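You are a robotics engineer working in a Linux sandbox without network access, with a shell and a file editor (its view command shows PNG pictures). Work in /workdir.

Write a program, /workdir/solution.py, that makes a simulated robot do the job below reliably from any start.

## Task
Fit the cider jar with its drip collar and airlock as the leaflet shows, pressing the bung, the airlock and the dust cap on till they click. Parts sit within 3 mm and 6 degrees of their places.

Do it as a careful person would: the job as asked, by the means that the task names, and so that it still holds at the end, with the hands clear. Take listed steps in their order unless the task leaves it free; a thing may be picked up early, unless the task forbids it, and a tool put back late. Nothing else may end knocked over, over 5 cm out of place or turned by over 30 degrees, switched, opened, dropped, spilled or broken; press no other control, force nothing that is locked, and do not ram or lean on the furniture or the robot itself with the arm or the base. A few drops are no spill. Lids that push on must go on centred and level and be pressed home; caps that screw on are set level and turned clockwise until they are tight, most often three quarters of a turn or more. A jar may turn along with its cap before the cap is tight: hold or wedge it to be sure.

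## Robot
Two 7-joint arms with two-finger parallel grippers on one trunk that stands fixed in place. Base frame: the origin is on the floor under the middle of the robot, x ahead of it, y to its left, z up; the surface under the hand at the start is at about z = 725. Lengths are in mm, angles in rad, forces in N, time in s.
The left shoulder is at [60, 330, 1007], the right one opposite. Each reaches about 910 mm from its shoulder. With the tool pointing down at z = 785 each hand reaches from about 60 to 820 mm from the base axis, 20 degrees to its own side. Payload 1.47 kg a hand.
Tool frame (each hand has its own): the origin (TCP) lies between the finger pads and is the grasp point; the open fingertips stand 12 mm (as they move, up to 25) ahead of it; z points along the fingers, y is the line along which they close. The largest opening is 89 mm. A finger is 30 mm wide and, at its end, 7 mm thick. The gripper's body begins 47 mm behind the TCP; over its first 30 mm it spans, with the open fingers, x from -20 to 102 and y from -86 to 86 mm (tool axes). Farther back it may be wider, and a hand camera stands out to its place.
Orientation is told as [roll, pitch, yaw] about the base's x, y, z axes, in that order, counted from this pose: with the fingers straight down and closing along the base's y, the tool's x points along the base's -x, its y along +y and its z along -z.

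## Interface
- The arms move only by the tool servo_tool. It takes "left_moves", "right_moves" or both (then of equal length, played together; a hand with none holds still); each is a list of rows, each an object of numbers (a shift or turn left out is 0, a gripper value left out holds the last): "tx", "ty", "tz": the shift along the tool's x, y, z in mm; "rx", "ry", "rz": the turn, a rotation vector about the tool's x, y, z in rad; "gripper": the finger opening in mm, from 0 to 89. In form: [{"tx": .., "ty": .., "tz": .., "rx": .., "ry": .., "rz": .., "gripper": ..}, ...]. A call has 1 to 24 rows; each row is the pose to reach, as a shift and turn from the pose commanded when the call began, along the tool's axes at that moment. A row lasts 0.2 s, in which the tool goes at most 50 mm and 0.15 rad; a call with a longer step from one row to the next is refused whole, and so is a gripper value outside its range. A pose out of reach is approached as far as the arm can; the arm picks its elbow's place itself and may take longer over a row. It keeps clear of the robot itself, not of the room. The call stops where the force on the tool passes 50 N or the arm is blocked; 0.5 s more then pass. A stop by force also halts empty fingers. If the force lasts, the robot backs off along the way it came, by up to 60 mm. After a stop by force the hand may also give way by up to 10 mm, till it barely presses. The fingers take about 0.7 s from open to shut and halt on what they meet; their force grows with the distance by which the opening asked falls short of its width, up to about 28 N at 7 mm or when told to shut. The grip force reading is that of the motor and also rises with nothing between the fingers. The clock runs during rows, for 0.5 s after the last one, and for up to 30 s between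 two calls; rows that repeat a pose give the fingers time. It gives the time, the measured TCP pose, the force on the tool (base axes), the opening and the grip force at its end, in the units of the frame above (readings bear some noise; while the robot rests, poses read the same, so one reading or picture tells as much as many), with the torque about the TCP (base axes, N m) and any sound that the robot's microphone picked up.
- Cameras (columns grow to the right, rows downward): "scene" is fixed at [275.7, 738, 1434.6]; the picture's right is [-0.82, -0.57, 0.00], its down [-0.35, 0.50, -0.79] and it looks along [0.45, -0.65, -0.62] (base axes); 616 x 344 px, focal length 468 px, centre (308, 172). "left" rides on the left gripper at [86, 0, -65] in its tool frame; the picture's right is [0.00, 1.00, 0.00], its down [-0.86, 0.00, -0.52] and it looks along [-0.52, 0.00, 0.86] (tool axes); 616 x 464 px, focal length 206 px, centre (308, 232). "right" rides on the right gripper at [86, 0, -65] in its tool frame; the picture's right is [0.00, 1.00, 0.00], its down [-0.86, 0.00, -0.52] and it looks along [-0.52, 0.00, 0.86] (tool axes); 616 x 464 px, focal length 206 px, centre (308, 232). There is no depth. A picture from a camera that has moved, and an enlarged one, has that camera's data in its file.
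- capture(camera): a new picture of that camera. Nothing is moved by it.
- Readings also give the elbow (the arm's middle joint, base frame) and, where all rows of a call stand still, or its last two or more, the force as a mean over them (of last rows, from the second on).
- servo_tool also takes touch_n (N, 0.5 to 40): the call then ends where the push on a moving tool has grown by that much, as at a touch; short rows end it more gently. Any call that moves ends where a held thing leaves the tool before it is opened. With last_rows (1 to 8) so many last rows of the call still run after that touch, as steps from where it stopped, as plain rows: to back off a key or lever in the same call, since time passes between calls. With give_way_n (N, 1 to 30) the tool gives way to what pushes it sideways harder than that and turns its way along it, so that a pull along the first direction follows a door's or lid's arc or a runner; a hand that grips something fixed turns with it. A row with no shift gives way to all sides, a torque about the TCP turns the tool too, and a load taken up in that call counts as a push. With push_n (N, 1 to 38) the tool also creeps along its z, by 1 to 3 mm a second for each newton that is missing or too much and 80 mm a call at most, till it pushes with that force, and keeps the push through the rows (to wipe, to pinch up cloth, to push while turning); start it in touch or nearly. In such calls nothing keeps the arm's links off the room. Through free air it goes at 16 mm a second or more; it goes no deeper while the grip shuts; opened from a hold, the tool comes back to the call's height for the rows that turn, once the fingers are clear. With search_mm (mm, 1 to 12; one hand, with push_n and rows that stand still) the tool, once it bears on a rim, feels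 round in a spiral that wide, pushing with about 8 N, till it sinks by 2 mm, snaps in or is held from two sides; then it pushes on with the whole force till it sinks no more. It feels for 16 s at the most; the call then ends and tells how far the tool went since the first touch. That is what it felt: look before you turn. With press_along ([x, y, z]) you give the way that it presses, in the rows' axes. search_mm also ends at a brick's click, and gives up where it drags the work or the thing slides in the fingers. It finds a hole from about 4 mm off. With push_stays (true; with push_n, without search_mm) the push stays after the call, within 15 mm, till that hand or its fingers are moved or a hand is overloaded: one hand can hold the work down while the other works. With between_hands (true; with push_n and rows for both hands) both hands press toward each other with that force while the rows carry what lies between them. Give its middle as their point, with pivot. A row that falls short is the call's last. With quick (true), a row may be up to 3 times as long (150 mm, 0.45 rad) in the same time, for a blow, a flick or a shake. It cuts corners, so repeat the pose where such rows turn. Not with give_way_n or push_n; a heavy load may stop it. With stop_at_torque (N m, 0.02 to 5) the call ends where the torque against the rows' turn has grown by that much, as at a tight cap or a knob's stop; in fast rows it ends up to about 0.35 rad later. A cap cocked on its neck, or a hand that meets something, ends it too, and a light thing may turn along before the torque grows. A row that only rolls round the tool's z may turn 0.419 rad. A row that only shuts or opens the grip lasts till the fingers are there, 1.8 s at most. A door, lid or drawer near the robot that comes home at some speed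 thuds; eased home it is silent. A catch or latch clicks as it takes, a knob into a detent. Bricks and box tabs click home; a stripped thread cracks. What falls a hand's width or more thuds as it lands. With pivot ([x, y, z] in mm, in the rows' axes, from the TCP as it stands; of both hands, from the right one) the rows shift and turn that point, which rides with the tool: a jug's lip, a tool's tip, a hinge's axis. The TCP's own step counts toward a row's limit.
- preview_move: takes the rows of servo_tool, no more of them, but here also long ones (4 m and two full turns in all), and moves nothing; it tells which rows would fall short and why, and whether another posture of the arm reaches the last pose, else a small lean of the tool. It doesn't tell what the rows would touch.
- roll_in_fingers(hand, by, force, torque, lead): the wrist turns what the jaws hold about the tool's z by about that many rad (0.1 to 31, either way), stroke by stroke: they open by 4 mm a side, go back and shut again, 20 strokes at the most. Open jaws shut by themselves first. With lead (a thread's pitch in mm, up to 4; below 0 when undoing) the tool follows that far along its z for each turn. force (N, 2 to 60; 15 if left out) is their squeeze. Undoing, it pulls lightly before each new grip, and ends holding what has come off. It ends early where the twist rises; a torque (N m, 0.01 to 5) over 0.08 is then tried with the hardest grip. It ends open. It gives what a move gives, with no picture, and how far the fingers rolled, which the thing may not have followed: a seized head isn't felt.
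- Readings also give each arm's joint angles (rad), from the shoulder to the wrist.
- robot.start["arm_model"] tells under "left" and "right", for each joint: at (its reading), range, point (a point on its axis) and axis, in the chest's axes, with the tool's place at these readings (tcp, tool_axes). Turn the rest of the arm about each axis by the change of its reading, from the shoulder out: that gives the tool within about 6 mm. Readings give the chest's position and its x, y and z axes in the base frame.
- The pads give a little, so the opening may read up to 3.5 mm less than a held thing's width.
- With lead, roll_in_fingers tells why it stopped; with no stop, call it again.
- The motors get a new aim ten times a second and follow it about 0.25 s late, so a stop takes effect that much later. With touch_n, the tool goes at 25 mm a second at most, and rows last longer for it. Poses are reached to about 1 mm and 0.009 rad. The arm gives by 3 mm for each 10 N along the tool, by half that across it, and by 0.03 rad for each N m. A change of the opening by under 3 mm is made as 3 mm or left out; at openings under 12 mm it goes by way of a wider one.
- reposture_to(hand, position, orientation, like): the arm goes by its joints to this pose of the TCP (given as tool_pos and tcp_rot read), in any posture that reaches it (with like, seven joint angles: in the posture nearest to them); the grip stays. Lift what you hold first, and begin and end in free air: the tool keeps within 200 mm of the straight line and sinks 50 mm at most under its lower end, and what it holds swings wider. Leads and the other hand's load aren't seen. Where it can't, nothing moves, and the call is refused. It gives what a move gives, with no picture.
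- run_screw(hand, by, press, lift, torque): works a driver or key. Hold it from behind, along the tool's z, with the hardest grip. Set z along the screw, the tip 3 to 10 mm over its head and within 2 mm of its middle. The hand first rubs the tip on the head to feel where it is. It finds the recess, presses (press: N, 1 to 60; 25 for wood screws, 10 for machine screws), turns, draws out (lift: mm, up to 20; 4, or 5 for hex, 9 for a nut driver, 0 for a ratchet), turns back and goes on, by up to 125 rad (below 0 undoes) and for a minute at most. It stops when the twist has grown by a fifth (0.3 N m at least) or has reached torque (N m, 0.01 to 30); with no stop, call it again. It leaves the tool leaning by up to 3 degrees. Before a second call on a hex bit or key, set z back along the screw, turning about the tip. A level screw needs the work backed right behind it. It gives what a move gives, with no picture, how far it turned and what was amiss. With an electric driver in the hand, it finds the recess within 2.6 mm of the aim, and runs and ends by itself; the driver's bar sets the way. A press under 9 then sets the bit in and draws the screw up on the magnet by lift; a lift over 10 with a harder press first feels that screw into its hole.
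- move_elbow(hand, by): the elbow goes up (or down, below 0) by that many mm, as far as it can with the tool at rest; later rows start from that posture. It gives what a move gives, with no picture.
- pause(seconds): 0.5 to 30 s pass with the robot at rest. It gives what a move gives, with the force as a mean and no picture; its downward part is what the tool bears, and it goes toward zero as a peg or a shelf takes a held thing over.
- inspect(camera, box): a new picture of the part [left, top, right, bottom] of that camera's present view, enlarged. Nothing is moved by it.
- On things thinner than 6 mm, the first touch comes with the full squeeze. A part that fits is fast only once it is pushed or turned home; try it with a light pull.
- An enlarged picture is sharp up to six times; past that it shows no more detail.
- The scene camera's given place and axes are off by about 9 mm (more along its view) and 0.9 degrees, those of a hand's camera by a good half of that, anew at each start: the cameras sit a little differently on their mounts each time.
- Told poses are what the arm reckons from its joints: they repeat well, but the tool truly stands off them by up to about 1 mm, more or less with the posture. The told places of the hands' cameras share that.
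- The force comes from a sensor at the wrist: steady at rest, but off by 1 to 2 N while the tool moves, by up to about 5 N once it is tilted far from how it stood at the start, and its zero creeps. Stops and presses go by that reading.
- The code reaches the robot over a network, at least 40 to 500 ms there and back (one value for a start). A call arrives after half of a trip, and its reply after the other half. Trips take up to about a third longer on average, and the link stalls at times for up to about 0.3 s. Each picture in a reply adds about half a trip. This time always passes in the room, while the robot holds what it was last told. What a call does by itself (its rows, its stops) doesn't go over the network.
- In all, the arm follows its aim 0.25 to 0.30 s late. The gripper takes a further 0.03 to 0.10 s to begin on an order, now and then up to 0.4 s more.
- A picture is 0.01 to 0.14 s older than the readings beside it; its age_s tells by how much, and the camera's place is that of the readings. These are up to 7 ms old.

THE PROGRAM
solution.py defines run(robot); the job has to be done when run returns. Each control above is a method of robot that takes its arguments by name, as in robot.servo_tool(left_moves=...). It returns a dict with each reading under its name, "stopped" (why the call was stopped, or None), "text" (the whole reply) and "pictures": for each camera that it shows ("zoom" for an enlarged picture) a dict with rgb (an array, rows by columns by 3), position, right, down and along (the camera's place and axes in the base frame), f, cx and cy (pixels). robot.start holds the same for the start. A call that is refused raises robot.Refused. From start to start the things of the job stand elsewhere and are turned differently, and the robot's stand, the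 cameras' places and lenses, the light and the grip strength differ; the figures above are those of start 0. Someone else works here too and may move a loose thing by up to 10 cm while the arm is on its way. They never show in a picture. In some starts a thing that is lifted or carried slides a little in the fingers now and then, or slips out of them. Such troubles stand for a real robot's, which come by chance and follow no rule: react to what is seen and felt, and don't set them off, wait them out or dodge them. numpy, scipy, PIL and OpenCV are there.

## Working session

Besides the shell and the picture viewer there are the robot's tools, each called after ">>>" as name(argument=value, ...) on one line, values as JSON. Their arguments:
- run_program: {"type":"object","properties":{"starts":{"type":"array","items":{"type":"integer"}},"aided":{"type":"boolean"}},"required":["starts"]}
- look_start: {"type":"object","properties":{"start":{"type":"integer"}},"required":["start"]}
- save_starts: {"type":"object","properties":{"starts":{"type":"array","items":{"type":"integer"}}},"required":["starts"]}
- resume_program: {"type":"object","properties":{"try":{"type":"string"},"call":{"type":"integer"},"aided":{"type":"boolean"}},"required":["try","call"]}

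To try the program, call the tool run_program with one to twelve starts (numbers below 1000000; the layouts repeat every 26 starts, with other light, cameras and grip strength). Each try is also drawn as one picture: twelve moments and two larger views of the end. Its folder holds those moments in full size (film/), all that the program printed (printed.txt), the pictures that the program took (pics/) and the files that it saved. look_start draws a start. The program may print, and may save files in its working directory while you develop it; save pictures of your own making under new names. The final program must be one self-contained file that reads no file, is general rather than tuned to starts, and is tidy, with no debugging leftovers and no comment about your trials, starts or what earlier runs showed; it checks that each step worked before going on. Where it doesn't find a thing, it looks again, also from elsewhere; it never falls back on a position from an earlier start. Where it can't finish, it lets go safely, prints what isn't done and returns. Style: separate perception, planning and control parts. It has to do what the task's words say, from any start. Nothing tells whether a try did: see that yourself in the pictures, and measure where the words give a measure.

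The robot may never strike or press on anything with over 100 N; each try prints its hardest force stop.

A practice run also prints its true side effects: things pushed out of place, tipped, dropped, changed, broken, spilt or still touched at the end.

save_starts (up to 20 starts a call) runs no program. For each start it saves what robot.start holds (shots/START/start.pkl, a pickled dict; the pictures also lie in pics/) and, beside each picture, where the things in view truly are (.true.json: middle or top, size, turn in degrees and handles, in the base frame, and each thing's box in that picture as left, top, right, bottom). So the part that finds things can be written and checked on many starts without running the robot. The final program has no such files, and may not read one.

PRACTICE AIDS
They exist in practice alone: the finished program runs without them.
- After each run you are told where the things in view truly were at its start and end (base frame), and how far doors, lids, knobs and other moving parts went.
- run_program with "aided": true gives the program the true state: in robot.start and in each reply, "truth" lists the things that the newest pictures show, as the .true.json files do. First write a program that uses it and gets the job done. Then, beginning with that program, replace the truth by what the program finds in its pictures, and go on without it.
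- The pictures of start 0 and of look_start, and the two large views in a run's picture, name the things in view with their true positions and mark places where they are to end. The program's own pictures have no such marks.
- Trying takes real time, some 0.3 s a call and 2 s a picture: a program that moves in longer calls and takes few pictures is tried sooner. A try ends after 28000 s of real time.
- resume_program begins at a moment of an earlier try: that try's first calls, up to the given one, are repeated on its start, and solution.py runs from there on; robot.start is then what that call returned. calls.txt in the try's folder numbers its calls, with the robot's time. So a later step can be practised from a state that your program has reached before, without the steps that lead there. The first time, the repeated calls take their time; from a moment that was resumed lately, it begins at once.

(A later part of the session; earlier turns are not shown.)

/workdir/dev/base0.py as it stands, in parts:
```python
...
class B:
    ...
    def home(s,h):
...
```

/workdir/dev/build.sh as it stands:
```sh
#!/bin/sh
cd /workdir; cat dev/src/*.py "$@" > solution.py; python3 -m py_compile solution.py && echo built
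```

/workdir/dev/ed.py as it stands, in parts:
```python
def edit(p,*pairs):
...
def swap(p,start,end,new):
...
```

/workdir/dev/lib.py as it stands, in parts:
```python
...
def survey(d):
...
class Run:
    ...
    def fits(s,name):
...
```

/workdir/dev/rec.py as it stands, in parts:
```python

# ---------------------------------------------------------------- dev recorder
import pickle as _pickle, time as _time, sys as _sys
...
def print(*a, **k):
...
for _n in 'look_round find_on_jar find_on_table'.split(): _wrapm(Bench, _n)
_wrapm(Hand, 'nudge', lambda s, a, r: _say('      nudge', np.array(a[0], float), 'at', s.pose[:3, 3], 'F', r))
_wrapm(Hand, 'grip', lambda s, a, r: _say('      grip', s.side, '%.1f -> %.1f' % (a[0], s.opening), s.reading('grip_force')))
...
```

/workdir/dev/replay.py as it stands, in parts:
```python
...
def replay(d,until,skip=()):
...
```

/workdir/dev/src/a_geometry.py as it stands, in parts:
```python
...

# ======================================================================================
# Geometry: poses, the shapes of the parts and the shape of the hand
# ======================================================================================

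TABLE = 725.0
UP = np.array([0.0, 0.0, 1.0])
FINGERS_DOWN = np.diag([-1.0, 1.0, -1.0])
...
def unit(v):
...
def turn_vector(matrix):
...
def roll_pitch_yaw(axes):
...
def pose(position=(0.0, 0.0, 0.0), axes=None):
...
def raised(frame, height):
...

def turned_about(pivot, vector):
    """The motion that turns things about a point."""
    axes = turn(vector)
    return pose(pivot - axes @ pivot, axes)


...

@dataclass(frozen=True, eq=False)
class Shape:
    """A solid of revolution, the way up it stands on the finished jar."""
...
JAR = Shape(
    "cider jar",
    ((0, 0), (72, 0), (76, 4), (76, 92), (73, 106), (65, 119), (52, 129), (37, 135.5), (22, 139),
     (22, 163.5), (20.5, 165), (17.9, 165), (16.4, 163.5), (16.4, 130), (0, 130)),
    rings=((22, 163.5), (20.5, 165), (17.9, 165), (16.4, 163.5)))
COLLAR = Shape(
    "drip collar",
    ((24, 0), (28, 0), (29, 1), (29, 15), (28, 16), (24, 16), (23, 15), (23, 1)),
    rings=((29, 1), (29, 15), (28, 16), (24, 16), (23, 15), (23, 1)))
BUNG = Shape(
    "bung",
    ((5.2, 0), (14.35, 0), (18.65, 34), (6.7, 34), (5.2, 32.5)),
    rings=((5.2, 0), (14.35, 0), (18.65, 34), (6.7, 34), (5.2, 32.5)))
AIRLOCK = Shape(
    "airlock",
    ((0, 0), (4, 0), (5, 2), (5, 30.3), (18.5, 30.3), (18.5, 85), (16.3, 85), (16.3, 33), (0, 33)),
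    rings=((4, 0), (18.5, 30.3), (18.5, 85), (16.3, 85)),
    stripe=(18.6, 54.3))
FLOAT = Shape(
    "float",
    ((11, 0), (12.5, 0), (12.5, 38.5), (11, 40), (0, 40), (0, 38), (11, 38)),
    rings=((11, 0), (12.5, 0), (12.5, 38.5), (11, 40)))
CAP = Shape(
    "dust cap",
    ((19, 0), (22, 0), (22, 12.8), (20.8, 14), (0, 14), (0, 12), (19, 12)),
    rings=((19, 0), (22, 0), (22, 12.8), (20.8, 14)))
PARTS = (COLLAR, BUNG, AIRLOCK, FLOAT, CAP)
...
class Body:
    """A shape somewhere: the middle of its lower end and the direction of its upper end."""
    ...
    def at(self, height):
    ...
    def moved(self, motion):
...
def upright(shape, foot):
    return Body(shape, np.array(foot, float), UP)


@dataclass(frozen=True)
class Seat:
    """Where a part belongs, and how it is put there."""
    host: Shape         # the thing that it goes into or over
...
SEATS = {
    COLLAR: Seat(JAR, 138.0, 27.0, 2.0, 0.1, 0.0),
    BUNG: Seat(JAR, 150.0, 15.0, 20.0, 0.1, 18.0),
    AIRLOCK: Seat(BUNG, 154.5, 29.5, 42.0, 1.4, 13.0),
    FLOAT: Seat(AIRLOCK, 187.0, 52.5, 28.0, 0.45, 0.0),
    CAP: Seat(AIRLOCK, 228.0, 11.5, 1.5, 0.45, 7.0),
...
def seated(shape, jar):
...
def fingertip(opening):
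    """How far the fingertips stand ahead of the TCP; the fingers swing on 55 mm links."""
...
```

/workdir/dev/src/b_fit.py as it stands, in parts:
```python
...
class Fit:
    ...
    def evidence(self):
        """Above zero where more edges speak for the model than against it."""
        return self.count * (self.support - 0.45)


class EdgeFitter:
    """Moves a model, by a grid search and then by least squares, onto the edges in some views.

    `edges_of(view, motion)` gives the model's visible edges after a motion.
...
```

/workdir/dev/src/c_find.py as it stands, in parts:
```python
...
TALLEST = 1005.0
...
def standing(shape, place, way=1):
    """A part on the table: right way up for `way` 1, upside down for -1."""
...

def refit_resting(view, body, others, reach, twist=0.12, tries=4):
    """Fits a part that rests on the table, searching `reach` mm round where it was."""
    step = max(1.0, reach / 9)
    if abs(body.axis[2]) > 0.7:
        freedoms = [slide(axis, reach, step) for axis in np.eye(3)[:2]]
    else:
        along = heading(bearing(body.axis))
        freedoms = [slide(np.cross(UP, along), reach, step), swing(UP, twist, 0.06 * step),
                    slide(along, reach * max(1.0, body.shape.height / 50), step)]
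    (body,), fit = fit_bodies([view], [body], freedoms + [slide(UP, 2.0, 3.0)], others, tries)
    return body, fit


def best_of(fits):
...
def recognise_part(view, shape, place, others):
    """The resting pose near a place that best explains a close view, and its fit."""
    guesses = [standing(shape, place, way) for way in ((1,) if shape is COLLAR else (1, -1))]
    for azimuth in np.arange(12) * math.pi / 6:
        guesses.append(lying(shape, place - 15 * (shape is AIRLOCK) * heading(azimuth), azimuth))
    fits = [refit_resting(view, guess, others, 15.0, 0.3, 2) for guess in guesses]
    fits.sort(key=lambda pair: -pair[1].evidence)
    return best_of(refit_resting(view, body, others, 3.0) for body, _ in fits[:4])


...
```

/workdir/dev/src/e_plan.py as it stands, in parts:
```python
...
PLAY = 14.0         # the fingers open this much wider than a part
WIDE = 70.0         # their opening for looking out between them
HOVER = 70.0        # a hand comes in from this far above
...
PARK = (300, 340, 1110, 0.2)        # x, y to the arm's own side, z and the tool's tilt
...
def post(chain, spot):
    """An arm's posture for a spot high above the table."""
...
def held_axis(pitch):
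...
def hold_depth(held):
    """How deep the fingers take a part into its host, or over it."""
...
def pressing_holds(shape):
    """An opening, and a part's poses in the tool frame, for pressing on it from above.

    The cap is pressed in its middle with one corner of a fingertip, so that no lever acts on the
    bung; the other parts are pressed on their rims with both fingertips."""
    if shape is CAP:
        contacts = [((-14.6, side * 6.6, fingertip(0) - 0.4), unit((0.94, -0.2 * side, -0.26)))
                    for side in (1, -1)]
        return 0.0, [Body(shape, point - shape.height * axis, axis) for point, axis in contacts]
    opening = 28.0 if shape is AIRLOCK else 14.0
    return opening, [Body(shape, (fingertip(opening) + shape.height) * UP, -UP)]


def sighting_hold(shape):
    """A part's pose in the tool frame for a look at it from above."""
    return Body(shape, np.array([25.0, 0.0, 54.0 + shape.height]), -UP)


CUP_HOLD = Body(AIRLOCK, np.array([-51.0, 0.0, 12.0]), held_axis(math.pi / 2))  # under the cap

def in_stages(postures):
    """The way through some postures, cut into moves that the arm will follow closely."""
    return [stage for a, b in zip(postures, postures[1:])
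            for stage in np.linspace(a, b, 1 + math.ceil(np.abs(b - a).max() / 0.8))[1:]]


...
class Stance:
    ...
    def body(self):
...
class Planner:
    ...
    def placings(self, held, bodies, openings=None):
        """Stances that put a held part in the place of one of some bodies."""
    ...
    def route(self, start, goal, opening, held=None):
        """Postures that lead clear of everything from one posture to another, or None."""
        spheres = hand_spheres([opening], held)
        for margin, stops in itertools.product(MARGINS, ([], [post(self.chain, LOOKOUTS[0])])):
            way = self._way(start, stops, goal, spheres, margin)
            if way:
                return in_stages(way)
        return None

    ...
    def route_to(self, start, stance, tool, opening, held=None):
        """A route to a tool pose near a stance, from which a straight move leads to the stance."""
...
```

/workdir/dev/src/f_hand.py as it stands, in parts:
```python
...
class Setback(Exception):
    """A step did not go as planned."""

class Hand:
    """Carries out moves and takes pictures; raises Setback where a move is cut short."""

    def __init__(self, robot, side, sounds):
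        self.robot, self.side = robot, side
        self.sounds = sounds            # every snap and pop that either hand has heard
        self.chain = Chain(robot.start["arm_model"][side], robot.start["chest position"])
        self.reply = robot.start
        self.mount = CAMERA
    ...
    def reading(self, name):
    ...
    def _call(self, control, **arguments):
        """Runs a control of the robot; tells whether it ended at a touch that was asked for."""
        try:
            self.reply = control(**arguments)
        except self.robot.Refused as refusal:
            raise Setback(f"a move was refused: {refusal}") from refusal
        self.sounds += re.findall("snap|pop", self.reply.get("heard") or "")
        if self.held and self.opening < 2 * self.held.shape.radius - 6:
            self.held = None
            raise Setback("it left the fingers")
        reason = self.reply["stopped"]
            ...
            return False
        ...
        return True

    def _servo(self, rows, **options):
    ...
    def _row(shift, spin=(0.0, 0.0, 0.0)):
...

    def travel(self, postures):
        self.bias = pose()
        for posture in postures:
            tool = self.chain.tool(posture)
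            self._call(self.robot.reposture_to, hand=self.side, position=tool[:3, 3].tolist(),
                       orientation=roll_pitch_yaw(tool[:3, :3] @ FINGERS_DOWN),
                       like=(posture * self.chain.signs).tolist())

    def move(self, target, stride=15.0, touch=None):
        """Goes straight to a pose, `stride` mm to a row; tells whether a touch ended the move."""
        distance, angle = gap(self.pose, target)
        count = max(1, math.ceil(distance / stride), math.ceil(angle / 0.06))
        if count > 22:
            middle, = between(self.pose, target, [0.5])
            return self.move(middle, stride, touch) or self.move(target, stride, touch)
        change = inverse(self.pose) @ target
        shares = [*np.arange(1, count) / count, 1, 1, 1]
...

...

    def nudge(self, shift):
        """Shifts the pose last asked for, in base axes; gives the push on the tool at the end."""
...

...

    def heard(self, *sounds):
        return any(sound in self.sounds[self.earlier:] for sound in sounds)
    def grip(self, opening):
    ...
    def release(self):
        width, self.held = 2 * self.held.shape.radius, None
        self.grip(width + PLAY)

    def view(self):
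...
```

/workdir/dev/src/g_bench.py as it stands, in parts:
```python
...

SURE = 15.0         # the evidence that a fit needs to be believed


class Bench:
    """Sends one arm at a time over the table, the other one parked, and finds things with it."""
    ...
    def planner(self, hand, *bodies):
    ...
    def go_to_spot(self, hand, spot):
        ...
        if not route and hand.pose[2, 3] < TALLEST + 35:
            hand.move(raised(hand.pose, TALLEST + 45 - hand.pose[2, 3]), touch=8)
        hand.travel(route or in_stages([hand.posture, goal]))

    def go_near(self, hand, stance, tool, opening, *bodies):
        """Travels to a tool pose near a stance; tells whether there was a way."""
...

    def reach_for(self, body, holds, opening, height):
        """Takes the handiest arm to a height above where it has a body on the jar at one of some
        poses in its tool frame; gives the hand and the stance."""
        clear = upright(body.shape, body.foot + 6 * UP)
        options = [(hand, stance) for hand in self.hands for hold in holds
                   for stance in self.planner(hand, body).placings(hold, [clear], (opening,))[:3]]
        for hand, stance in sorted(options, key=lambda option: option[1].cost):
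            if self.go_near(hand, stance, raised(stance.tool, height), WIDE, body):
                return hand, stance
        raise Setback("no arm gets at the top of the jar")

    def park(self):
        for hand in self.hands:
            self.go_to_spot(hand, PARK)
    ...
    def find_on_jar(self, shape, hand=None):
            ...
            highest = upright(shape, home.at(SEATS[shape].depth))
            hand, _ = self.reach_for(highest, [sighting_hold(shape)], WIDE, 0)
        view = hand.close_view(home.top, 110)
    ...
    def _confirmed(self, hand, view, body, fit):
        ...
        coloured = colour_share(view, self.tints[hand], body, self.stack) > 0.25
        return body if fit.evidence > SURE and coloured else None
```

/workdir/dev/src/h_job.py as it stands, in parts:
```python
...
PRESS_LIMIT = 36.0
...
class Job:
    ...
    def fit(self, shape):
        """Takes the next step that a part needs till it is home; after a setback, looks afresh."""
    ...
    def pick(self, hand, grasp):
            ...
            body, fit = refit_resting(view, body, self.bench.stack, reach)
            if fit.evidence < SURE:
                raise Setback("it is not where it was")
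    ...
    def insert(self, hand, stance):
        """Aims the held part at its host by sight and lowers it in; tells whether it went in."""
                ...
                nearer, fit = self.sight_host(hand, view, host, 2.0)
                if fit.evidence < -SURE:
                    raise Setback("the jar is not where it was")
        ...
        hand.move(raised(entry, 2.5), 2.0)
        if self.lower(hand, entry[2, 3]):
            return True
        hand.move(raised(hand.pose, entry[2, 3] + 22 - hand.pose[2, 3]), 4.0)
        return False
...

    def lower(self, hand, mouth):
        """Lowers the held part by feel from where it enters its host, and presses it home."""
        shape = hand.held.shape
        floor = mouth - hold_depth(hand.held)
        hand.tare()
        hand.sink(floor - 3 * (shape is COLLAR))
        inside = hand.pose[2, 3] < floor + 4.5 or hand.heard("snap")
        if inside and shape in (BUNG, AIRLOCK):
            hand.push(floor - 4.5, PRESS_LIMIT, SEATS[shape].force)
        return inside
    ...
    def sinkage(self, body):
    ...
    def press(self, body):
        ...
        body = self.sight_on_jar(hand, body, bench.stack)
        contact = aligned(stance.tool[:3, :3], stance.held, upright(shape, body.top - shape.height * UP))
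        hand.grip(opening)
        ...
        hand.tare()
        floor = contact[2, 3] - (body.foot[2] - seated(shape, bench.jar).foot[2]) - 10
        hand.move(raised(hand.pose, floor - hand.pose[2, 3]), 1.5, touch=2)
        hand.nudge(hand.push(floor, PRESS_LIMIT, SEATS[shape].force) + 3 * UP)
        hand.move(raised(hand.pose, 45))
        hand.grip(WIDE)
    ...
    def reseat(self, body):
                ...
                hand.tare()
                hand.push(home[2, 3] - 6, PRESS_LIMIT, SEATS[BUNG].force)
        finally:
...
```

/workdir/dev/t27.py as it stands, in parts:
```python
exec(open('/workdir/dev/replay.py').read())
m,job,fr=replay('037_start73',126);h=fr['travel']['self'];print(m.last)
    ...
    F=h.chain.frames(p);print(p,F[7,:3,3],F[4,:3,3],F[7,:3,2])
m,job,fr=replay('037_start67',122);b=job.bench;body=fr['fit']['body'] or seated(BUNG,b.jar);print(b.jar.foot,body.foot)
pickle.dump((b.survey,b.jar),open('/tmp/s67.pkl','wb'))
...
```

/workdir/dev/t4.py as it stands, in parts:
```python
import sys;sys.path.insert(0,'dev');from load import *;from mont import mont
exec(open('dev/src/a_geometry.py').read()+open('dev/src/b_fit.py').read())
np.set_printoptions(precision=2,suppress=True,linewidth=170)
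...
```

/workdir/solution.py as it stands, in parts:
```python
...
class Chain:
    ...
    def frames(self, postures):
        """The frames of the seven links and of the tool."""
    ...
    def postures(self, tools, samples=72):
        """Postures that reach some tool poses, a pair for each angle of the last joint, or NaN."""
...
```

View /workdir/dev/a.png

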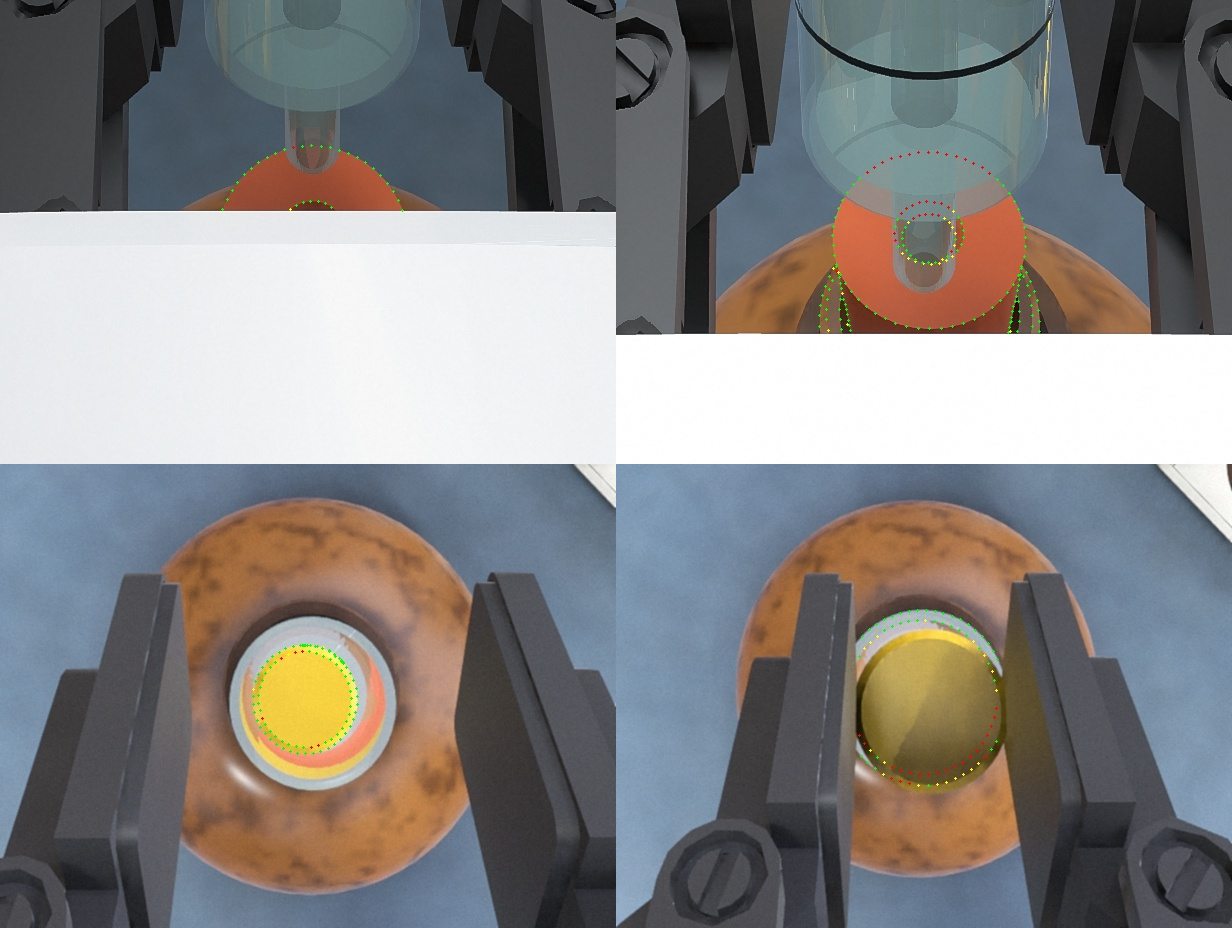

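```bash
cd /workdir && cat > /tmp/e1.py <<'EOF'
import sys; sys.path.insert(0,'/workdir/dev'); from ed import *
# 1: stages
swap('e_plan.py','def in_stages(postures):','@dataclass(frozen=True, eq=False)\nclass Stance','''def in_stages(chain, postures):
    """The way through some postures, cut into moves that the arm will follow closely: short
    ones, at whose end the wrist is not much lower than it was, or than the tool."""
    stages = []
    for start, end in zip(postures, postures[1:]):
        for count in math.ceil(np.abs(end - start).max() / 0.8) + np.arange(8):
            way = np.linspace(start, end, count + 1)
            wrist, tool = chain.frames(way)[:, (4, 7), 2, 3].T
            if (wrist[1:] > np.minimum(wrist[:-1], tool[1:]) - 40).all():
                break
        stages.extend(way[1:])
    return stages


''')
edit('e_plan.py',('return in_stages(way)','return in_stages(self.chain, way)'))
edit('g_bench.py',('in_stages([hand.posture, goal])','in_stages(hand.chain, [hand.posture, goal])'))
# 2: leaning holds
edit('e_plan.py',('''    return opening, [Body(shape, (fingertip(opening) + shape.height) * UP, -UP)]


def sighting_hold(shape):
    """A part's pose in the tool frame for a look at it from above."""
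    return Body(shape, np.array([25.0, 0.0, 54.0 + shape.height]), -UP)
''','''    return opening, [with_top_at(shape, (-15.0 * (pitch > 0), 0, fingertip(opening)), held_axis(pitch))
                     for pitch in (0.0, 0.5, 0.9)]


def sighting_holds(shape):
    """A part's poses in the tool frame for a slanting look at it from above."""
    return [with_top_at(shape, (25, 0, 54), held_axis(pitch)) for pitch in (0.0, 0.9, 1.3)]
'''),
('''        return 0.0, [Body(shape, point - shape.height * axis, axis) for point, axis in contacts]''',
 '''        return 0.0, [with_top_at(shape, point, axis) for point, axis in contacts]'''))
edit('a_geometry.py',('''    return Body(shape, np.array(foot, float), UP)
''','''    return Body(shape, np.array(foot, float), UP)


def with_top_at(shape, top, axis=UP):
    return Body(shape, top - shape.height * axis, axis)
'''))
edit('g_bench.py',('[sighting_hold(shape)]','sighting_holds(shape)'),('[clear], (opening,))[:3]]','[clear], (opening,))[:6]]'))
edit('h_job.py',('upright(shape, body.top - shape.height * UP)','with_top_at(shape, body.top)'))
# 3: resting height
edit('c_find.py',('''    return best_of(refit_resting(view, body, others, 3.0) for body, _ in fits[:4])
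''','''    body, fit = best_of(refit_resting(view, body, others, 3.0) for body, _ in fits[:4])
    return settled(body, view.eye), fit
'''),('''def refit_resting(view''','''def settled(body, eye):
    """A body moved along the line of sight, in which a fit is least sure, till it is on the table."""
    lowest = min(body.at(z)[2] - r * math.sin(body.tilt) for r, z in body.shape.outside)
    sight = body.centre - eye
    return body.moved(pose(sight * (TABLE - lowest) / sight[2]))


def refit_resting(view'''))
# 4: sure
edit('b_fit.py',('''        return self.count * (self.support - 0.45)
''','''        return self.count * (self.support - 0.45)

    @property
    def sure(self):
        return self.evidence > 15 or (self.support > 0.85 and self.count >= 20)
'''))
edit('g_bench.py',('''SURE = 15.0         # the evidence that a fit needs to be believed


''',''),('fit.evidence > SURE and','fit.sure and'))
p='/workdir/dev/src/h_job.py';s=open(p).read()
s=s.replace('fit.evidence < SURE','not fit.sure').replace('fit.evidence > SURE','fit.sure').replace('fit.evidence < -SURE','fit.evidence < -15');open(p,'w').write(s)
# 5, 6
swap('f_hand.py','    def travel(self','    def move(self','''    def travel(self, postures):
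        self.bias = pose()
        for posture in postures:
            try:
                self._reposture(posture)
            except Refusal:
                for stage in np.linspace(self.posture, posture, 4)[1:]:
                    self._reposture(stage)

    def _reposture(self, posture):
        tool = self.chain.tool(posture)
        self._call(self.robot.reposture_to, hand=self.side, position=tool[:3, 3].tolist(),
                   orientation=roll_pitch_yaw(tool[:3, :3] @ FINGERS_DOWN),
                   like=(posture * self.chain.signs).tolist())

''')
edit('f_hand.py',('''class Hand:''','''class Refusal(Setback):
    """The robot did not begin a move."""


class Hand:'''),('raise Setback(f"a move was refused','raise Refusal(f"a move was refused'))
swap('f_hand.py','    def nudge(self','    def heard(self','''    def nudge(self, shift=(0, 0, 0), spin=(0, 0, 0)):
        """Shifts and turns the pose last asked for, in base axes; gives the push on the tool."""
        self._servo([self._row(*np.array([shift, spin]) @ self.pose[:3, :3])] * 3)
        return self.reading("mean force") - self.free_force

    def tare(self):
        """Takes the present force as that of free air, and starts to listen anew."""
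        self.free_force = self.free_force + self.nudge()
        self.earlier = len(self.sounds)

    def push(self, goal, limit, click=np.inf):
        """Pushes down in steps till a click, the height of a pose or a force, most gently where
        the click is due; gives the shift and the turn that take the load off again.

        A sideways force or a tilt would lever the bung out. So the steps give way sideways, lean
        toward the shoulder, from which the yielding joints let the tool drift, and keep the axes
        of that pose."""
        inward = unit((self.chain.shoulder - self.pose[:3, 3]) * (1, 1, 0))
        asked, turned, force = self.pose[:3, 3], np.zeros(3), np.zeros(3)
        for _ in range(70):
            if self.heard("snap", "pop") or self.pose[2, 3] < goal[2, 3] or force[2] > limit:
                break
            depth = 0.6 if click < force[2] < click + 6 else 1.5
            step = 0.22 * force * (1, 1, 0) + depth * (0.15 * inward - UP)
            spin = np.clip(0.6 * turn_vector(goal[:3, :3] @ self.pose[:3, :3].T), -0.005, 0.005)
            asked, turned, force = asked + step, turned + spin, self.nudge(step, spin)
        return self.pose[:3, 3] - asked, -turned

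    def sink(self, goal):
        """Goes down to the height of a pose by feel, guided by light contacts, or till a click."""
        for _ in range(4):
            if not self.move(at_height(self.pose, goal[2, 3]), 2.0, touch=3):
                break
            touched = self.pose[2, 3]
            if touched < goal[2, 3] + 4 or self.heard("snap"):
                break
            self.nudge(*self.push(at_height(goal, touched - 3), 6.0))
            if self.pose[2, 3] > touched - 2:
                break

''')
edit('a_geometry.py',('''def turned_about(''','''def at_height(frame, height):
    return raised(frame, height - frame[2, 3])


def turned_about('''))
edit('g_bench.py',('raised(hand.pose, TALLEST + 45 - hand.pose[2, 3])','at_height(hand.pose, TALLEST + 45)'))
edit('h_job.py',('self.lower(hand, entry[2, 3])','self.lower(hand, entry)'),
('raised(hand.pose, entry[2, 3] + 22 - hand.pose[2, 3])','at_height(hand.pose, entry[2, 3] + 22)'),
('def lower(self, hand, mouth)','def lower(self, hand, entry)'),
('''        floor = mouth - hold_depth(hand.held)
        hand.tare()
        hand.sink(floor - 3 * (shape is COLLAR))
        inside = hand.pose[2, 3] < floor + 4.5 or hand.heard("snap")
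        if inside and shape in (BUNG, AIRLOCK):
            hand.push(floor - 4.5, PRESS_LIMIT''','''        end = raised(entry, -hold_depth(hand.held))
        hand.tare()
        hand.sink(raised(end, -3 * (shape is COLLAR)))
        inside = hand.pose[2, 3] < end[2, 3] + 4.5 or hand.heard("snap")
        if inside and shape in (BUNG, AIRLOCK):
            hand.push(raised(end, -4.5), PRESS_LIMIT'''),
('''        floor = contact[2, 3] - (body.foot[2] - seated(shape, bench.jar).foot[2]) - 10
        hand.move(raised(hand.pose, floor - hand.pose[2, 3]), 1.5, touch=2)
        hand.nudge(hand.push(floor, PRESS_LIMIT, SEATS[shape].force) + 3 * UP)
''','''        floor = raised(contact, self.sinkage(body) - 10)
        hand.move(at_height(hand.pose, floor[2, 3]), 1.5, touch=2)
        shift, spin = hand.push(floor, PRESS_LIMIT, SEATS[shape].force)
        hand.nudge(shift + 3 * UP, spin)
'''),('hand.push(home[2, 3] - 6,','hand.push(raised(home, -6),'))
edit('f_hand.py',('''        width, self.held = 2 * self.held.shape.radius, None
        self.grip(width + PLAY)''','''        shape, self.held = self.held.shape, None
        if shape is FLOAT:      # it falls the last bit, and more truly from fingers that barely part
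            self.grip(2 * shape.radius + 3)
        self.grip(2 * shape.radius + PLAY)'''))
edit('g_bench.py',('''# ======================================================================================

class Bench''','''# ======================================================================================

class Bench'''))
p='/workdir/dev/rec.py';s=open(p).read()
s=s.replace("np.array(a[0], float), 'at'","np.array(a[0] if a else (0,0,0), float), (1000 * np.array(a[1]) @ s.pose[:3, :3]).round(1) if len(a) > 1 else '', 'at'");open(p,'w').write(s)
EOF
python3 /tmp/e1.py && dev/build.sh dev/rec.py && grep -n "SURE" solution.py; cat > dev/t30.py <<'EOF'
exec(open('/workdir/dev/replay.py').read())
# coverage of reach_for over jar places
m,job,fr=replay('037_start67',52)
b=job.bench;import time
for shape,holds,op,h in ((BUNG,*pressing_holds(BUNG)[::-1],30),(AIRLOCK,*pressing_holds(AIRLOCK)[::-1],30),(CAP,*pressing_holds(CAP)[::-1],30),(AIRLOCK,[CUP_HOLD],WIDE,HOVER),(CAP,sighting_holds(CAP),WIDE,0),(COLLAR,sighting_holds(COLLAR),WIDE,0)):
    b.survey.heights[:]=TABLE;b.fitted=list(PARTS[:PARTS.index(shape)]);print(shape.name,len(holds));t=time.time()
    b.go_near=lambda hand,stance,tool,opening,*bodies: b.planner(hand,*bodies).route_to(post(hand.chain,PARK),stance,tool,opening,None) is not None
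    for x in (400,500,620,730,800):
        row=[]
        for y in (-110,0,150,350,480):
            b.jar=standing(JAR,np.array([x,y,0.]));body=seated(shape,b.jar)
            if h==0: body=upright(shape,body.at(SEATS[shape].depth))
            try: hand,st=b.reach_for(body,holds,op,h);row.append('%s%.1f/%.1f'%(hand.side[0],math.acos(-st.tool[2,2]),st.cost))
            except Setback: row.append('--------')
        print(x,*row)
    print(time.time()-t)
EOF
OMP_NUM_THREADS=1 python3 dev/t30.py
```

```text
built
stopped after 52 servo_tool ['replay', 'run', 'fit', 'fetch', 'pick', 'move', '_servo', '_call', 'call']
bung 3
400 r0.5/0.0 r0.5/0.0 r0.5/0.0 l0.0/0.1 l0.5/0.1
500 l0.5/0.0 l0.5/0.0 l0.5/0.0 l0.5/0.0 l0.5/0.0
620 r0.5/0.0 r0.5/0.0 r0.5/0.0 l0.9/0.0 l0.5/0.0
730 r0.5/0.0 l0.5/0.0 l0.5/0.0 l0.5/0.0 l0.5/0.0
800 r0.5/0.0 l0.9/0.0 l0.5/0.0 l0.5/0.0 l0.5/0.0
12.99387812614441
airlock 3
400 r0.5/0.0 r0.5/0.0 r0.5/0.0 l0.5/0.0 l0.5/0.0
500 r0.5/0.0 l0.5/0.0 l0.5/0.0 l0.5/0.0 l0.5/0.0
620 r0.5/0.0 r0.5/0.0 r0.5/0.0 l0.5/0.0 l0.5/0.0
730 r0.5/0.0 r0.5/0.0 l0.5/0.0 l0.5/0.0 l0.5/0.0
800 r0.9/0.0 r0.9/0.0 l0.9/0.0 l0.5/0.0 l0.9/0.0
12.672640323638916
dust cap 2
400 l1.3/0.0 l1.3/0.1 r1.3/0.0 l1.3/0.2 l1.3/0.3
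500 l1.3/0.0 l1.3/0.0 r1.3/0.0 r1.3/0.0 l1.3/0.1
620 r1.3/0.0 r1.3/0.0 r1.3/0.0 l1.3/0.0 l1.3/0.0
730 r1.3/0.0 l1.3/0.0 l1.3/0.0 l1.3/0.0 l1.3/0.0
800 l1.3/0.0 r1.3/0.0 l1.3/0.0 l1.3/0.0 l1.3/0.0
8.895992517471313
airlock 1
400 l1.6/0.2 r1.6/0.3 r1.6/0.1 r1.6/0.1 l1.6/0.3
500 l1.6/0.1 l1.6/0.2 r1.6/0.0 r1.6/0.0 l1.6/0.3
620 l1.6/0.0 r1.6/0.0 r1.6/0.0 l1.6/0.2 l1.6/0.2
730 r1.6/0.0 l1.6/0.0 r1.6/0.0 l1.6/0.0 l1.6/0.0
800 r1.6/0.0 r1.6/0.0 l1.6/0.0 l1.6/0.0 l1.6/0.0
5.852139472961426
dust cap 3
400 l0.0/0.0 r0.0/0.0 r0.0/0.0 l0.0/0.0 l0.0/0.0
500 l0.9/0.0 r0.0/0.0 l0.0/0.0 l0.0/0.0 l0.0/0.0
620 r0.0/0.0 r1.3/0.0 l0.0/0.0 l0.0/0.0 l0.0/0.0
730 l0.9/0.0 r1.3/0.0 r1.3/0.0 l1.3/0.0 l1.3/0.0
800 l1.3/0.0 r1.3/0.0 r0.9/0.0 l1.3/0.0 l0.9/0.0
12.139546155929565
drip collar 3
400 l0.0/0.0 r0.0/0.0 r0.0/0.0 l0.0/0.0 l0.0/0.0
500 l0.9/0.0 r0.0/0.0 r0.0/0.0 l0.0/0.0 l0.0/0.0
620 r0.9/0.0 l0.0/0.0 l0.0/0.0 l0.0/0.0 l0.0/0.0
730 l0.9/0.0 r1.3/0.0 r1.3/0.0 l1.3/0.0 l0.9/0.0
800 l1.3/0.0 l1.3/0.0 r1.3/0.0 l1.3/0.0 l0.9/0.0
12.267260789871216
```

```bash
cd /workdir && python3 - <<'EOF'
import sys; sys.path.insert(0,'/workdir/dev'); from ed import *
swap('g_bench.py','    def reach_for(','    def park(','''    def reach_for(self, body, holds, opening, height):
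        """Takes the handiest arm to a height above where it has a body on the jar at one of some
        poses in its tool frame, the first if it can; gives the hand and the stance."""
        clear = upright(body.shape, body.foot + 6 * UP)
        options = [(stance.cost + 0.4 * rank, stance, hand)
                   for hand in self.hands for rank, hold in enumerate(holds)
                   for stance in self.planner(hand, body).placings(hold, [clear], (opening,))[:6]]
        for _, stance, hand in sorted(options, key=lambda option: option[0]):
            if self.go_near(hand, stance, raised(stance.tool, height), WIDE, body):
                return hand, stance
        raise Setback("no arm gets at the top of the jar")

''')
EOF
dev/build.sh dev/rec.py
```

```text
built
```

>>> run_program(starts=[67,75,66,71,68,52,54,55,56,58,60,63], aided=true)

```text
start 67: the program ran to its end; ended at 537 s after 328 calls; force stops 0; side effects: none; picture: runs/039_start67/film.png
truly, at the start (base frame, mm): cider jar middle [729.0, 155.0, 807.0], turned -16.0 degrees; drip collar middle [573.0, 175.0, 733.0], turned -95.0 degrees; float middle [544.0, 106.0, 745.0], turned 118.0 degrees; bung middle [832.0, -74.0, 742.0], turned 59.0 degrees; airlock middle [585.0, -115.0, 743.0], turned 83.0 degrees; dust cap middle [606.0, -242.0, 732.0], turned -76.0 degrees
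truly, at the end (base frame, mm): cider jar middle [729.0, 155.0, 807.0], turned -16.0 degrees; drip collar middle [728.0, 154.0, 871.0], turned -96.0 degrees; float middle [729.0, 155.0, 932.0], turned 135.0 degrees; bung middle [729.0, 155.0, 892.0], turned 93.0 degrees; airlock middle [729.0, 155.0, 922.0], turned 158.0 degrees; dust cap middle [729.0, 155.0, 960.0], turned -43.0 degrees
drip collar: it is not where it was
All parts are fitted.

start 75: the program ran to its end; ended at 340 s after 240 calls; force stops 0; side effects: none; picture: runs/039_start75/film.png
truly, at the start (base frame, mm): cider jar middle [579.0, 165.0, 807.0], turned 82.0 degrees; drip collar middle [694.0, 542.0, 733.0], turned 60.0 degrees; float middle [588.0, -137.0, 745.0], turned -123.0 degrees; bung middle [495.0, 362.0, 742.0], turned -14.0 degrees; airlock middle [615.0, 8.0, 743.0], turned 35.0 degrees; dust cap middle [790.0, -92.0, 732.0], turned 0.0 degrees; airlock holder middle [690.0, -40.0, 739.0], turned -90.0 degrees
truly, at the end (base frame, mm): cider jar middle [579.0, 165.0, 807.0], turned 82.0 degrees; drip collar middle [580.0, 165.0, 871.0], turned 14.0 degrees; float middle [581.0, 165.0, 932.0], turned -100.0 degrees; bung middle [579.0, 165.0, 892.0], turned -36.0 degrees; airlock middle [579.0, 165.0, 922.0], turned 159.0 degrees; dust cap middle [579.0, 165.0, 960.0], turned 34.0 degrees
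All parts are fitted.

start 66: the program ran to its end; ended at 437 s after 293 calls; force stops 0; side effects: none; picture: runs/039_start66/film.png
truly, at the start (base frame, mm): cider jar middle [476.0, 131.0, 807.0], turned 151.0 degrees; drip collar middle [481.0, 299.0, 733.0], turned 105.0 degrees; float middle [676.0, 48.0, 745.0], turned -24.0 degrees; bung middle [504.0, 443.0, 742.0], turned 8.0 degrees; airlock middle [553.0, -151.0, 743.0], turned -110.0 degrees; dust cap middle [515.0, -43.0, 732.0], turned 53.0 degrees; airlock holder middle [690.0, -40.0, 739.0], turned -90.0 degrees
truly, at the end (base frame, mm): cider jar middle [476.0, 131.0, 807.0], turned 151.0 degrees; drip collar middle [476.0, 132.0, 871.0], turned 90.0 degrees; float middle [475.0, 131.0, 932.0], turned -13.0 degrees; bung middle [476.0, 131.0, 892.0], turned 8.0 degrees; airlock middle [476.0, 131.0, 922.0], turned -113.0 degrees; dust cap middle [476.0, 131.0, 960.0], turned 65.0 degrees
drip collar: it is not where it was
All parts are fitted.

start 71: the program ran to its end; ended at 387 s after 255 calls; force stops 0; side effects: none; picture: runs/039_start71/film.png
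truly, at the start (base frame, mm): cider jar middle [601.0, 282.0, 807.0], turned -44.0 degrees; drip collar middle [675.0, 51.0, 733.0], turned -148.0 degrees; float middle [716.0, -386.0, 745.0], turned -113.0 degrees; bung middle [508.0, 97.0, 742.0], turned 135.0 degrees; airlock middle [514.0, -196.0, 743.0], turned 143.0 degrees; dust cap middle [619.0, -140.0, 732.0], turned -149.0 degrees; airlock holder middle [690.0, -240.0, 739.0], turned -90.0 degrees
truly, at the end (base frame, mm): cider jar middle [601.0, 282.0, 807.0], turned -44.0 degrees; drip collar middle [601.0, 282.0, 871.0], turned -129.0 degrees; float middle [601.0, 283.0, 932.0], turned -70.0 degrees; bung middle [601.0, 282.0, 892.0], turned 157.0 degrees; airlock middle [601.0, 282.0, 922.0], turned -135.0 degrees; dust cap middle [601.0, 282.0, 960.0], turned -116.0 degrees
All parts are fitted.

start 68: the program ran to its end; ended at 359 s after 258 calls; force stops 0; side effects: none; picture: runs/039_start68/film.png
truly, at the start (base frame, mm): cider jar middle [720.0, 137.0, 807.0], turned 165.0 degrees; drip collar middle [613.0, 407.0, 733.0], turned 127.0 degrees; float middle [640.0, -14.0, 745.0], turned 21.0 degrees; bung middle [860.0, -50.0, 742.0], turned 145.0 degrees; airlock middle [649.0, -139.0, 743.0], turned -140.0 degrees; dust cap middle [604.0, -244.0, 732.0], turned -41.0 degrees
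truly, at the end (base frame, mm): cider jar middle [720.0, 137.0, 807.0], turned 165.0 degrees; drip collar middle [720.0, 137.0, 871.0], turned 90.0 degrees; float middle [719.0, 137.0, 932.0], turned 37.0 degrees; bung middle [720.0, 137.0, 892.0], turned 156.0 degrees; airlock middle [720.0, 137.0, 922.0], turned -147.0 degrees; dust cap middle [720.0, 137.0, 960.0], turned -6.0 degrees
All parts are fitted.

start 52: the program ran to its end; ended at 500 s after 292 calls; force stops 0; side effects: none; picture: runs/039_start52/film.png
truly, at the start (base frame, mm): cider jar middle [676.0, 97.0, 807.0], turned -148.0 degrees; drip collar middle [602.0, 303.0, 733.0], turned 111.0 degrees; float middle [674.0, -53.0, 745.0], turned -167.0 degrees; bung middle [473.0, 170.0, 742.0], turned 153.0 degrees; airlock middle [808.0, -71.0, 743.0], turned -52.0 degrees; dust cap middle [521.0, -37.0, 732.0], turned 164.0 degrees; airlock holder middle [690.0, -140.0, 739.0], turned -90.0 degrees
truly, at the end (base frame, mm): cider jar middle [676.0, 97.0, 807.0], turned -148.0 degrees; drip collar middle [677.0, 98.0, 871.0], turned 89.0 degrees; float middle [677.0, 98.0, 932.0], turned -144.0 degrees; bung middle [676.0, 97.0, 892.0], turned 152.0 degrees; airlock middle [676.0, 97.0, 922.0], turned -146.0 degrees; dust cap middle [676.0, 97.0, 960.0], turned 165.0 degrees
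All parts are fitted.

start 54: the program ran to its end; ended at 382 s after 259 calls; force stops 0; side effects: none; picture: runs/039_start54/film.png
truly, at the start (base frame, mm): cider jar middle [694.0, 135.0, 807.0], turned -89.0 degrees; drip collar middle [828.0, 378.0, 733.0], turned -22.0 degrees; float middle [656.0, 280.0, 745.0], turned 27.0 degrees; bung middle [720.0, 359.0, 742.0], turned 178.0 degrees; airlock middle [500.0, 198.0, 743.0], turned 114.0 degrees; dust cap middle [824.0, 186.0, 732.0], turned 130.0 degrees
truly, at the end (base frame, mm): cider jar middle [694.0, 135.0, 807.0], turned -89.0 degrees; drip collar middle [694.0, 134.0, 871.0], turned -33.0 degrees; float middle [694.0, 135.0, 932.0], turned 28.0 degrees; bung middle [694.0, 135.0, 892.0], turned 177.0 degrees; airlock middle [694.0, 135.0, 922.0], turned 159.0 degrees; dust cap middle [694.0, 135.0, 960.0], turned 176.0 degrees
All parts are fitted.

start 55: the program ran to its end; ended at 346 s after 247 calls; force stops 0; side effects: none; picture: runs/039_start55/film.png
truly, at the start (base frame, mm): cider jar middle [614.0, 153.0, 807.0], turned 143.0 degrees; drip collar middle [778.0, 345.0, 733.0], turned -169.0 degrees; float middle [841.0, 197.0, 745.0], turned 129.0 degrees; bung middle [672.0, 321.0, 742.0], turned 2.0 degrees; airlock middle [782.0, 265.0, 743.0], turned 4.0 degrees; dust cap middle [562.0, -135.0, 732.0], turned -3.0 degrees; airlock holder middle [790.0, 10.0, 739.0], turned -90.0 degrees
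truly, at the end (base frame, mm): cider jar middle [614.0, 153.0, 807.0], turned 143.0 degrees; drip collar middle [614.0, 153.0, 871.0], turned -146.0 degrees; float middle [613.0, 153.0, 932.0], turned 141.0 degrees; bung middle [614.0, 153.0, 892.0], turned -21.0 degrees; airlock middle [614.0, 153.0, 922.0], turned 150.0 degrees; dust cap middle [614.0, 153.0, 960.0], turned 19.0 degrees
All parts are fitted.

start 56: the program ran to its end; ended at 389 s after 282 calls; force stops 0; side effects: none; picture: runs/039_start56/film.png
truly, at the start (base frame, mm): cider jar middle [573.0, 118.0, 807.0], turned 101.0 degrees; drip collar middle [656.0, 299.0, 733.0], turned 95.0 degrees; float middle [547.0, -34.0, 745.0], turned -20.0 degrees; bung middle [716.0, 48.0, 742.0], turned -105.0 degrees; airlock middle [833.0, 53.0, 743.0], turned -47.0 degrees; dust cap middle [494.0, -207.0, 732.0], turned 77.0 degrees; airlock holder middle [690.0, -140.0, 739.0], turned -90.0 degrees
truly, at the end (base frame, mm): cider jar middle [573.0, 118.0, 807.0], turned 101.0 degrees; drip collar middle [573.0, 118.0, 871.0], turned 74.0 degrees; float middle [574.0, 118.0, 932.0], turned -19.0 degrees; bung middle [573.0, 118.0, 892.0], turned -105.0 degrees; airlock middle [573.0, 118.0, 922.0], turned 128.0 degrees; dust cap middle [573.0, 118.0, 960.0], turned 111.0 degrees
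airlock: it left the fingers
All parts are fitted.

start 58: the program ran to its end; ended at 403 s after 248 calls; force stops 0; side effects: none; picture: runs/039_start58/film.png
truly, at the start (base frame, mm): cider jar middle [502.0, 208.0, 807.0], turned -35.0 degrees; drip collar middle [695.0, 376.0, 733.0], turned -25.0 degrees; float middle [614.0, -56.0, 745.0], turned -10.0 degrees; bung middle [644.0, 242.0, 742.0], turned -6.0 degrees; airlock middle [587.0, -245.0, 743.0], turned 88.0 degrees; dust cap middle [781.0, -90.0, 732.0], turned 24.0 degrees
truly, at the end (base frame, mm): cider jar middle [502.0, 208.0, 807.0], turned -35.0 degrees; drip collar middle [503.0, 208.0, 871.0], turned -24.0 degrees; float middle [503.0, 207.0, 932.0], turned 14.0 degrees; bung middle [502.0, 208.0, 892.0], turned 17.0 degrees; airlock middle [502.0, 208.0, 922.0], turned -123.0 degrees; dust cap middle [502.0, 208.0, 960.0], turned 46.0 degrees
All parts are fitted.

start 60: the program ran to its end; ended at 360 s after 250 calls; force stops 0; side effects: none; picture: runs/039_start60/film.png
truly, at the start (base frame, mm): cider jar middle [599.0, 141.0, 807.0], turned 135.0 degrees; drip collar middle [764.0, 547.0, 733.0], turned -169.0 degrees; float middle [669.0, 349.0, 745.0], turned 159.0 degrees; bung middle [754.0, 338.0, 742.0], turned 135.0 degrees; airlock middle [663.0, -41.0, 743.0], turned -175.0 degrees; dust cap middle [771.0, -133.0, 732.0], turned 84.0 degrees
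truly, at the end (base frame, mm): cider jar middle [599.0, 141.0, 807.0], turned 135.0 degrees; drip collar middle [600.0, 141.0, 871.0], turned 157.0 degrees; float middle [599.0, 141.0, 932.0], turned 135.0 degrees; bung middle [599.0, 141.0, 892.0], turned 124.0 degrees; airlock middle [599.0, 141.0, 922.0], turned -146.0 degrees; dust cap middle [599.0, 141.0, 960.0], turned 117.0 degrees
All parts are fitted.

start 63: the program ran to its end; ended at 582 s after 329 calls; force stops 0; side effects: none; picture: runs/039_start63/film.png
truly, at the start (base frame, mm): cider jar middle [485.0, 127.0, 807.0], turned -32.0 degrees; drip collar middle [652.0, 340.0, 733.0], turned -133.0 degrees; float middle [632.0, -87.0, 745.0], turned 164.0 degrees; bung middle [656.0, 85.0, 742.0], turned 98.0 degrees; airlock middle [831.0, -36.0, 743.0], turned -138.0 degrees; dust cap middle [623.0, -202.0, 732.0], turned -119.0 degrees
truly, at the end (base frame, mm): cider jar middle [485.0, 127.0, 807.0], turned -32.0 degrees; drip collar middle [485.0, 127.0, 871.0], turned -167.0 degrees; float middle [485.0, 127.0, 932.0], turned -175.0 degrees; bung middle [485.0, 127.0, 892.0], turned 110.0 degrees; airlock middle [485.0, 127.0, 922.0], turned -142.0 degrees; dust cap middle [485.0, 127.0, 960.0], turned -96.0 degrees
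All parts are fitted.
```

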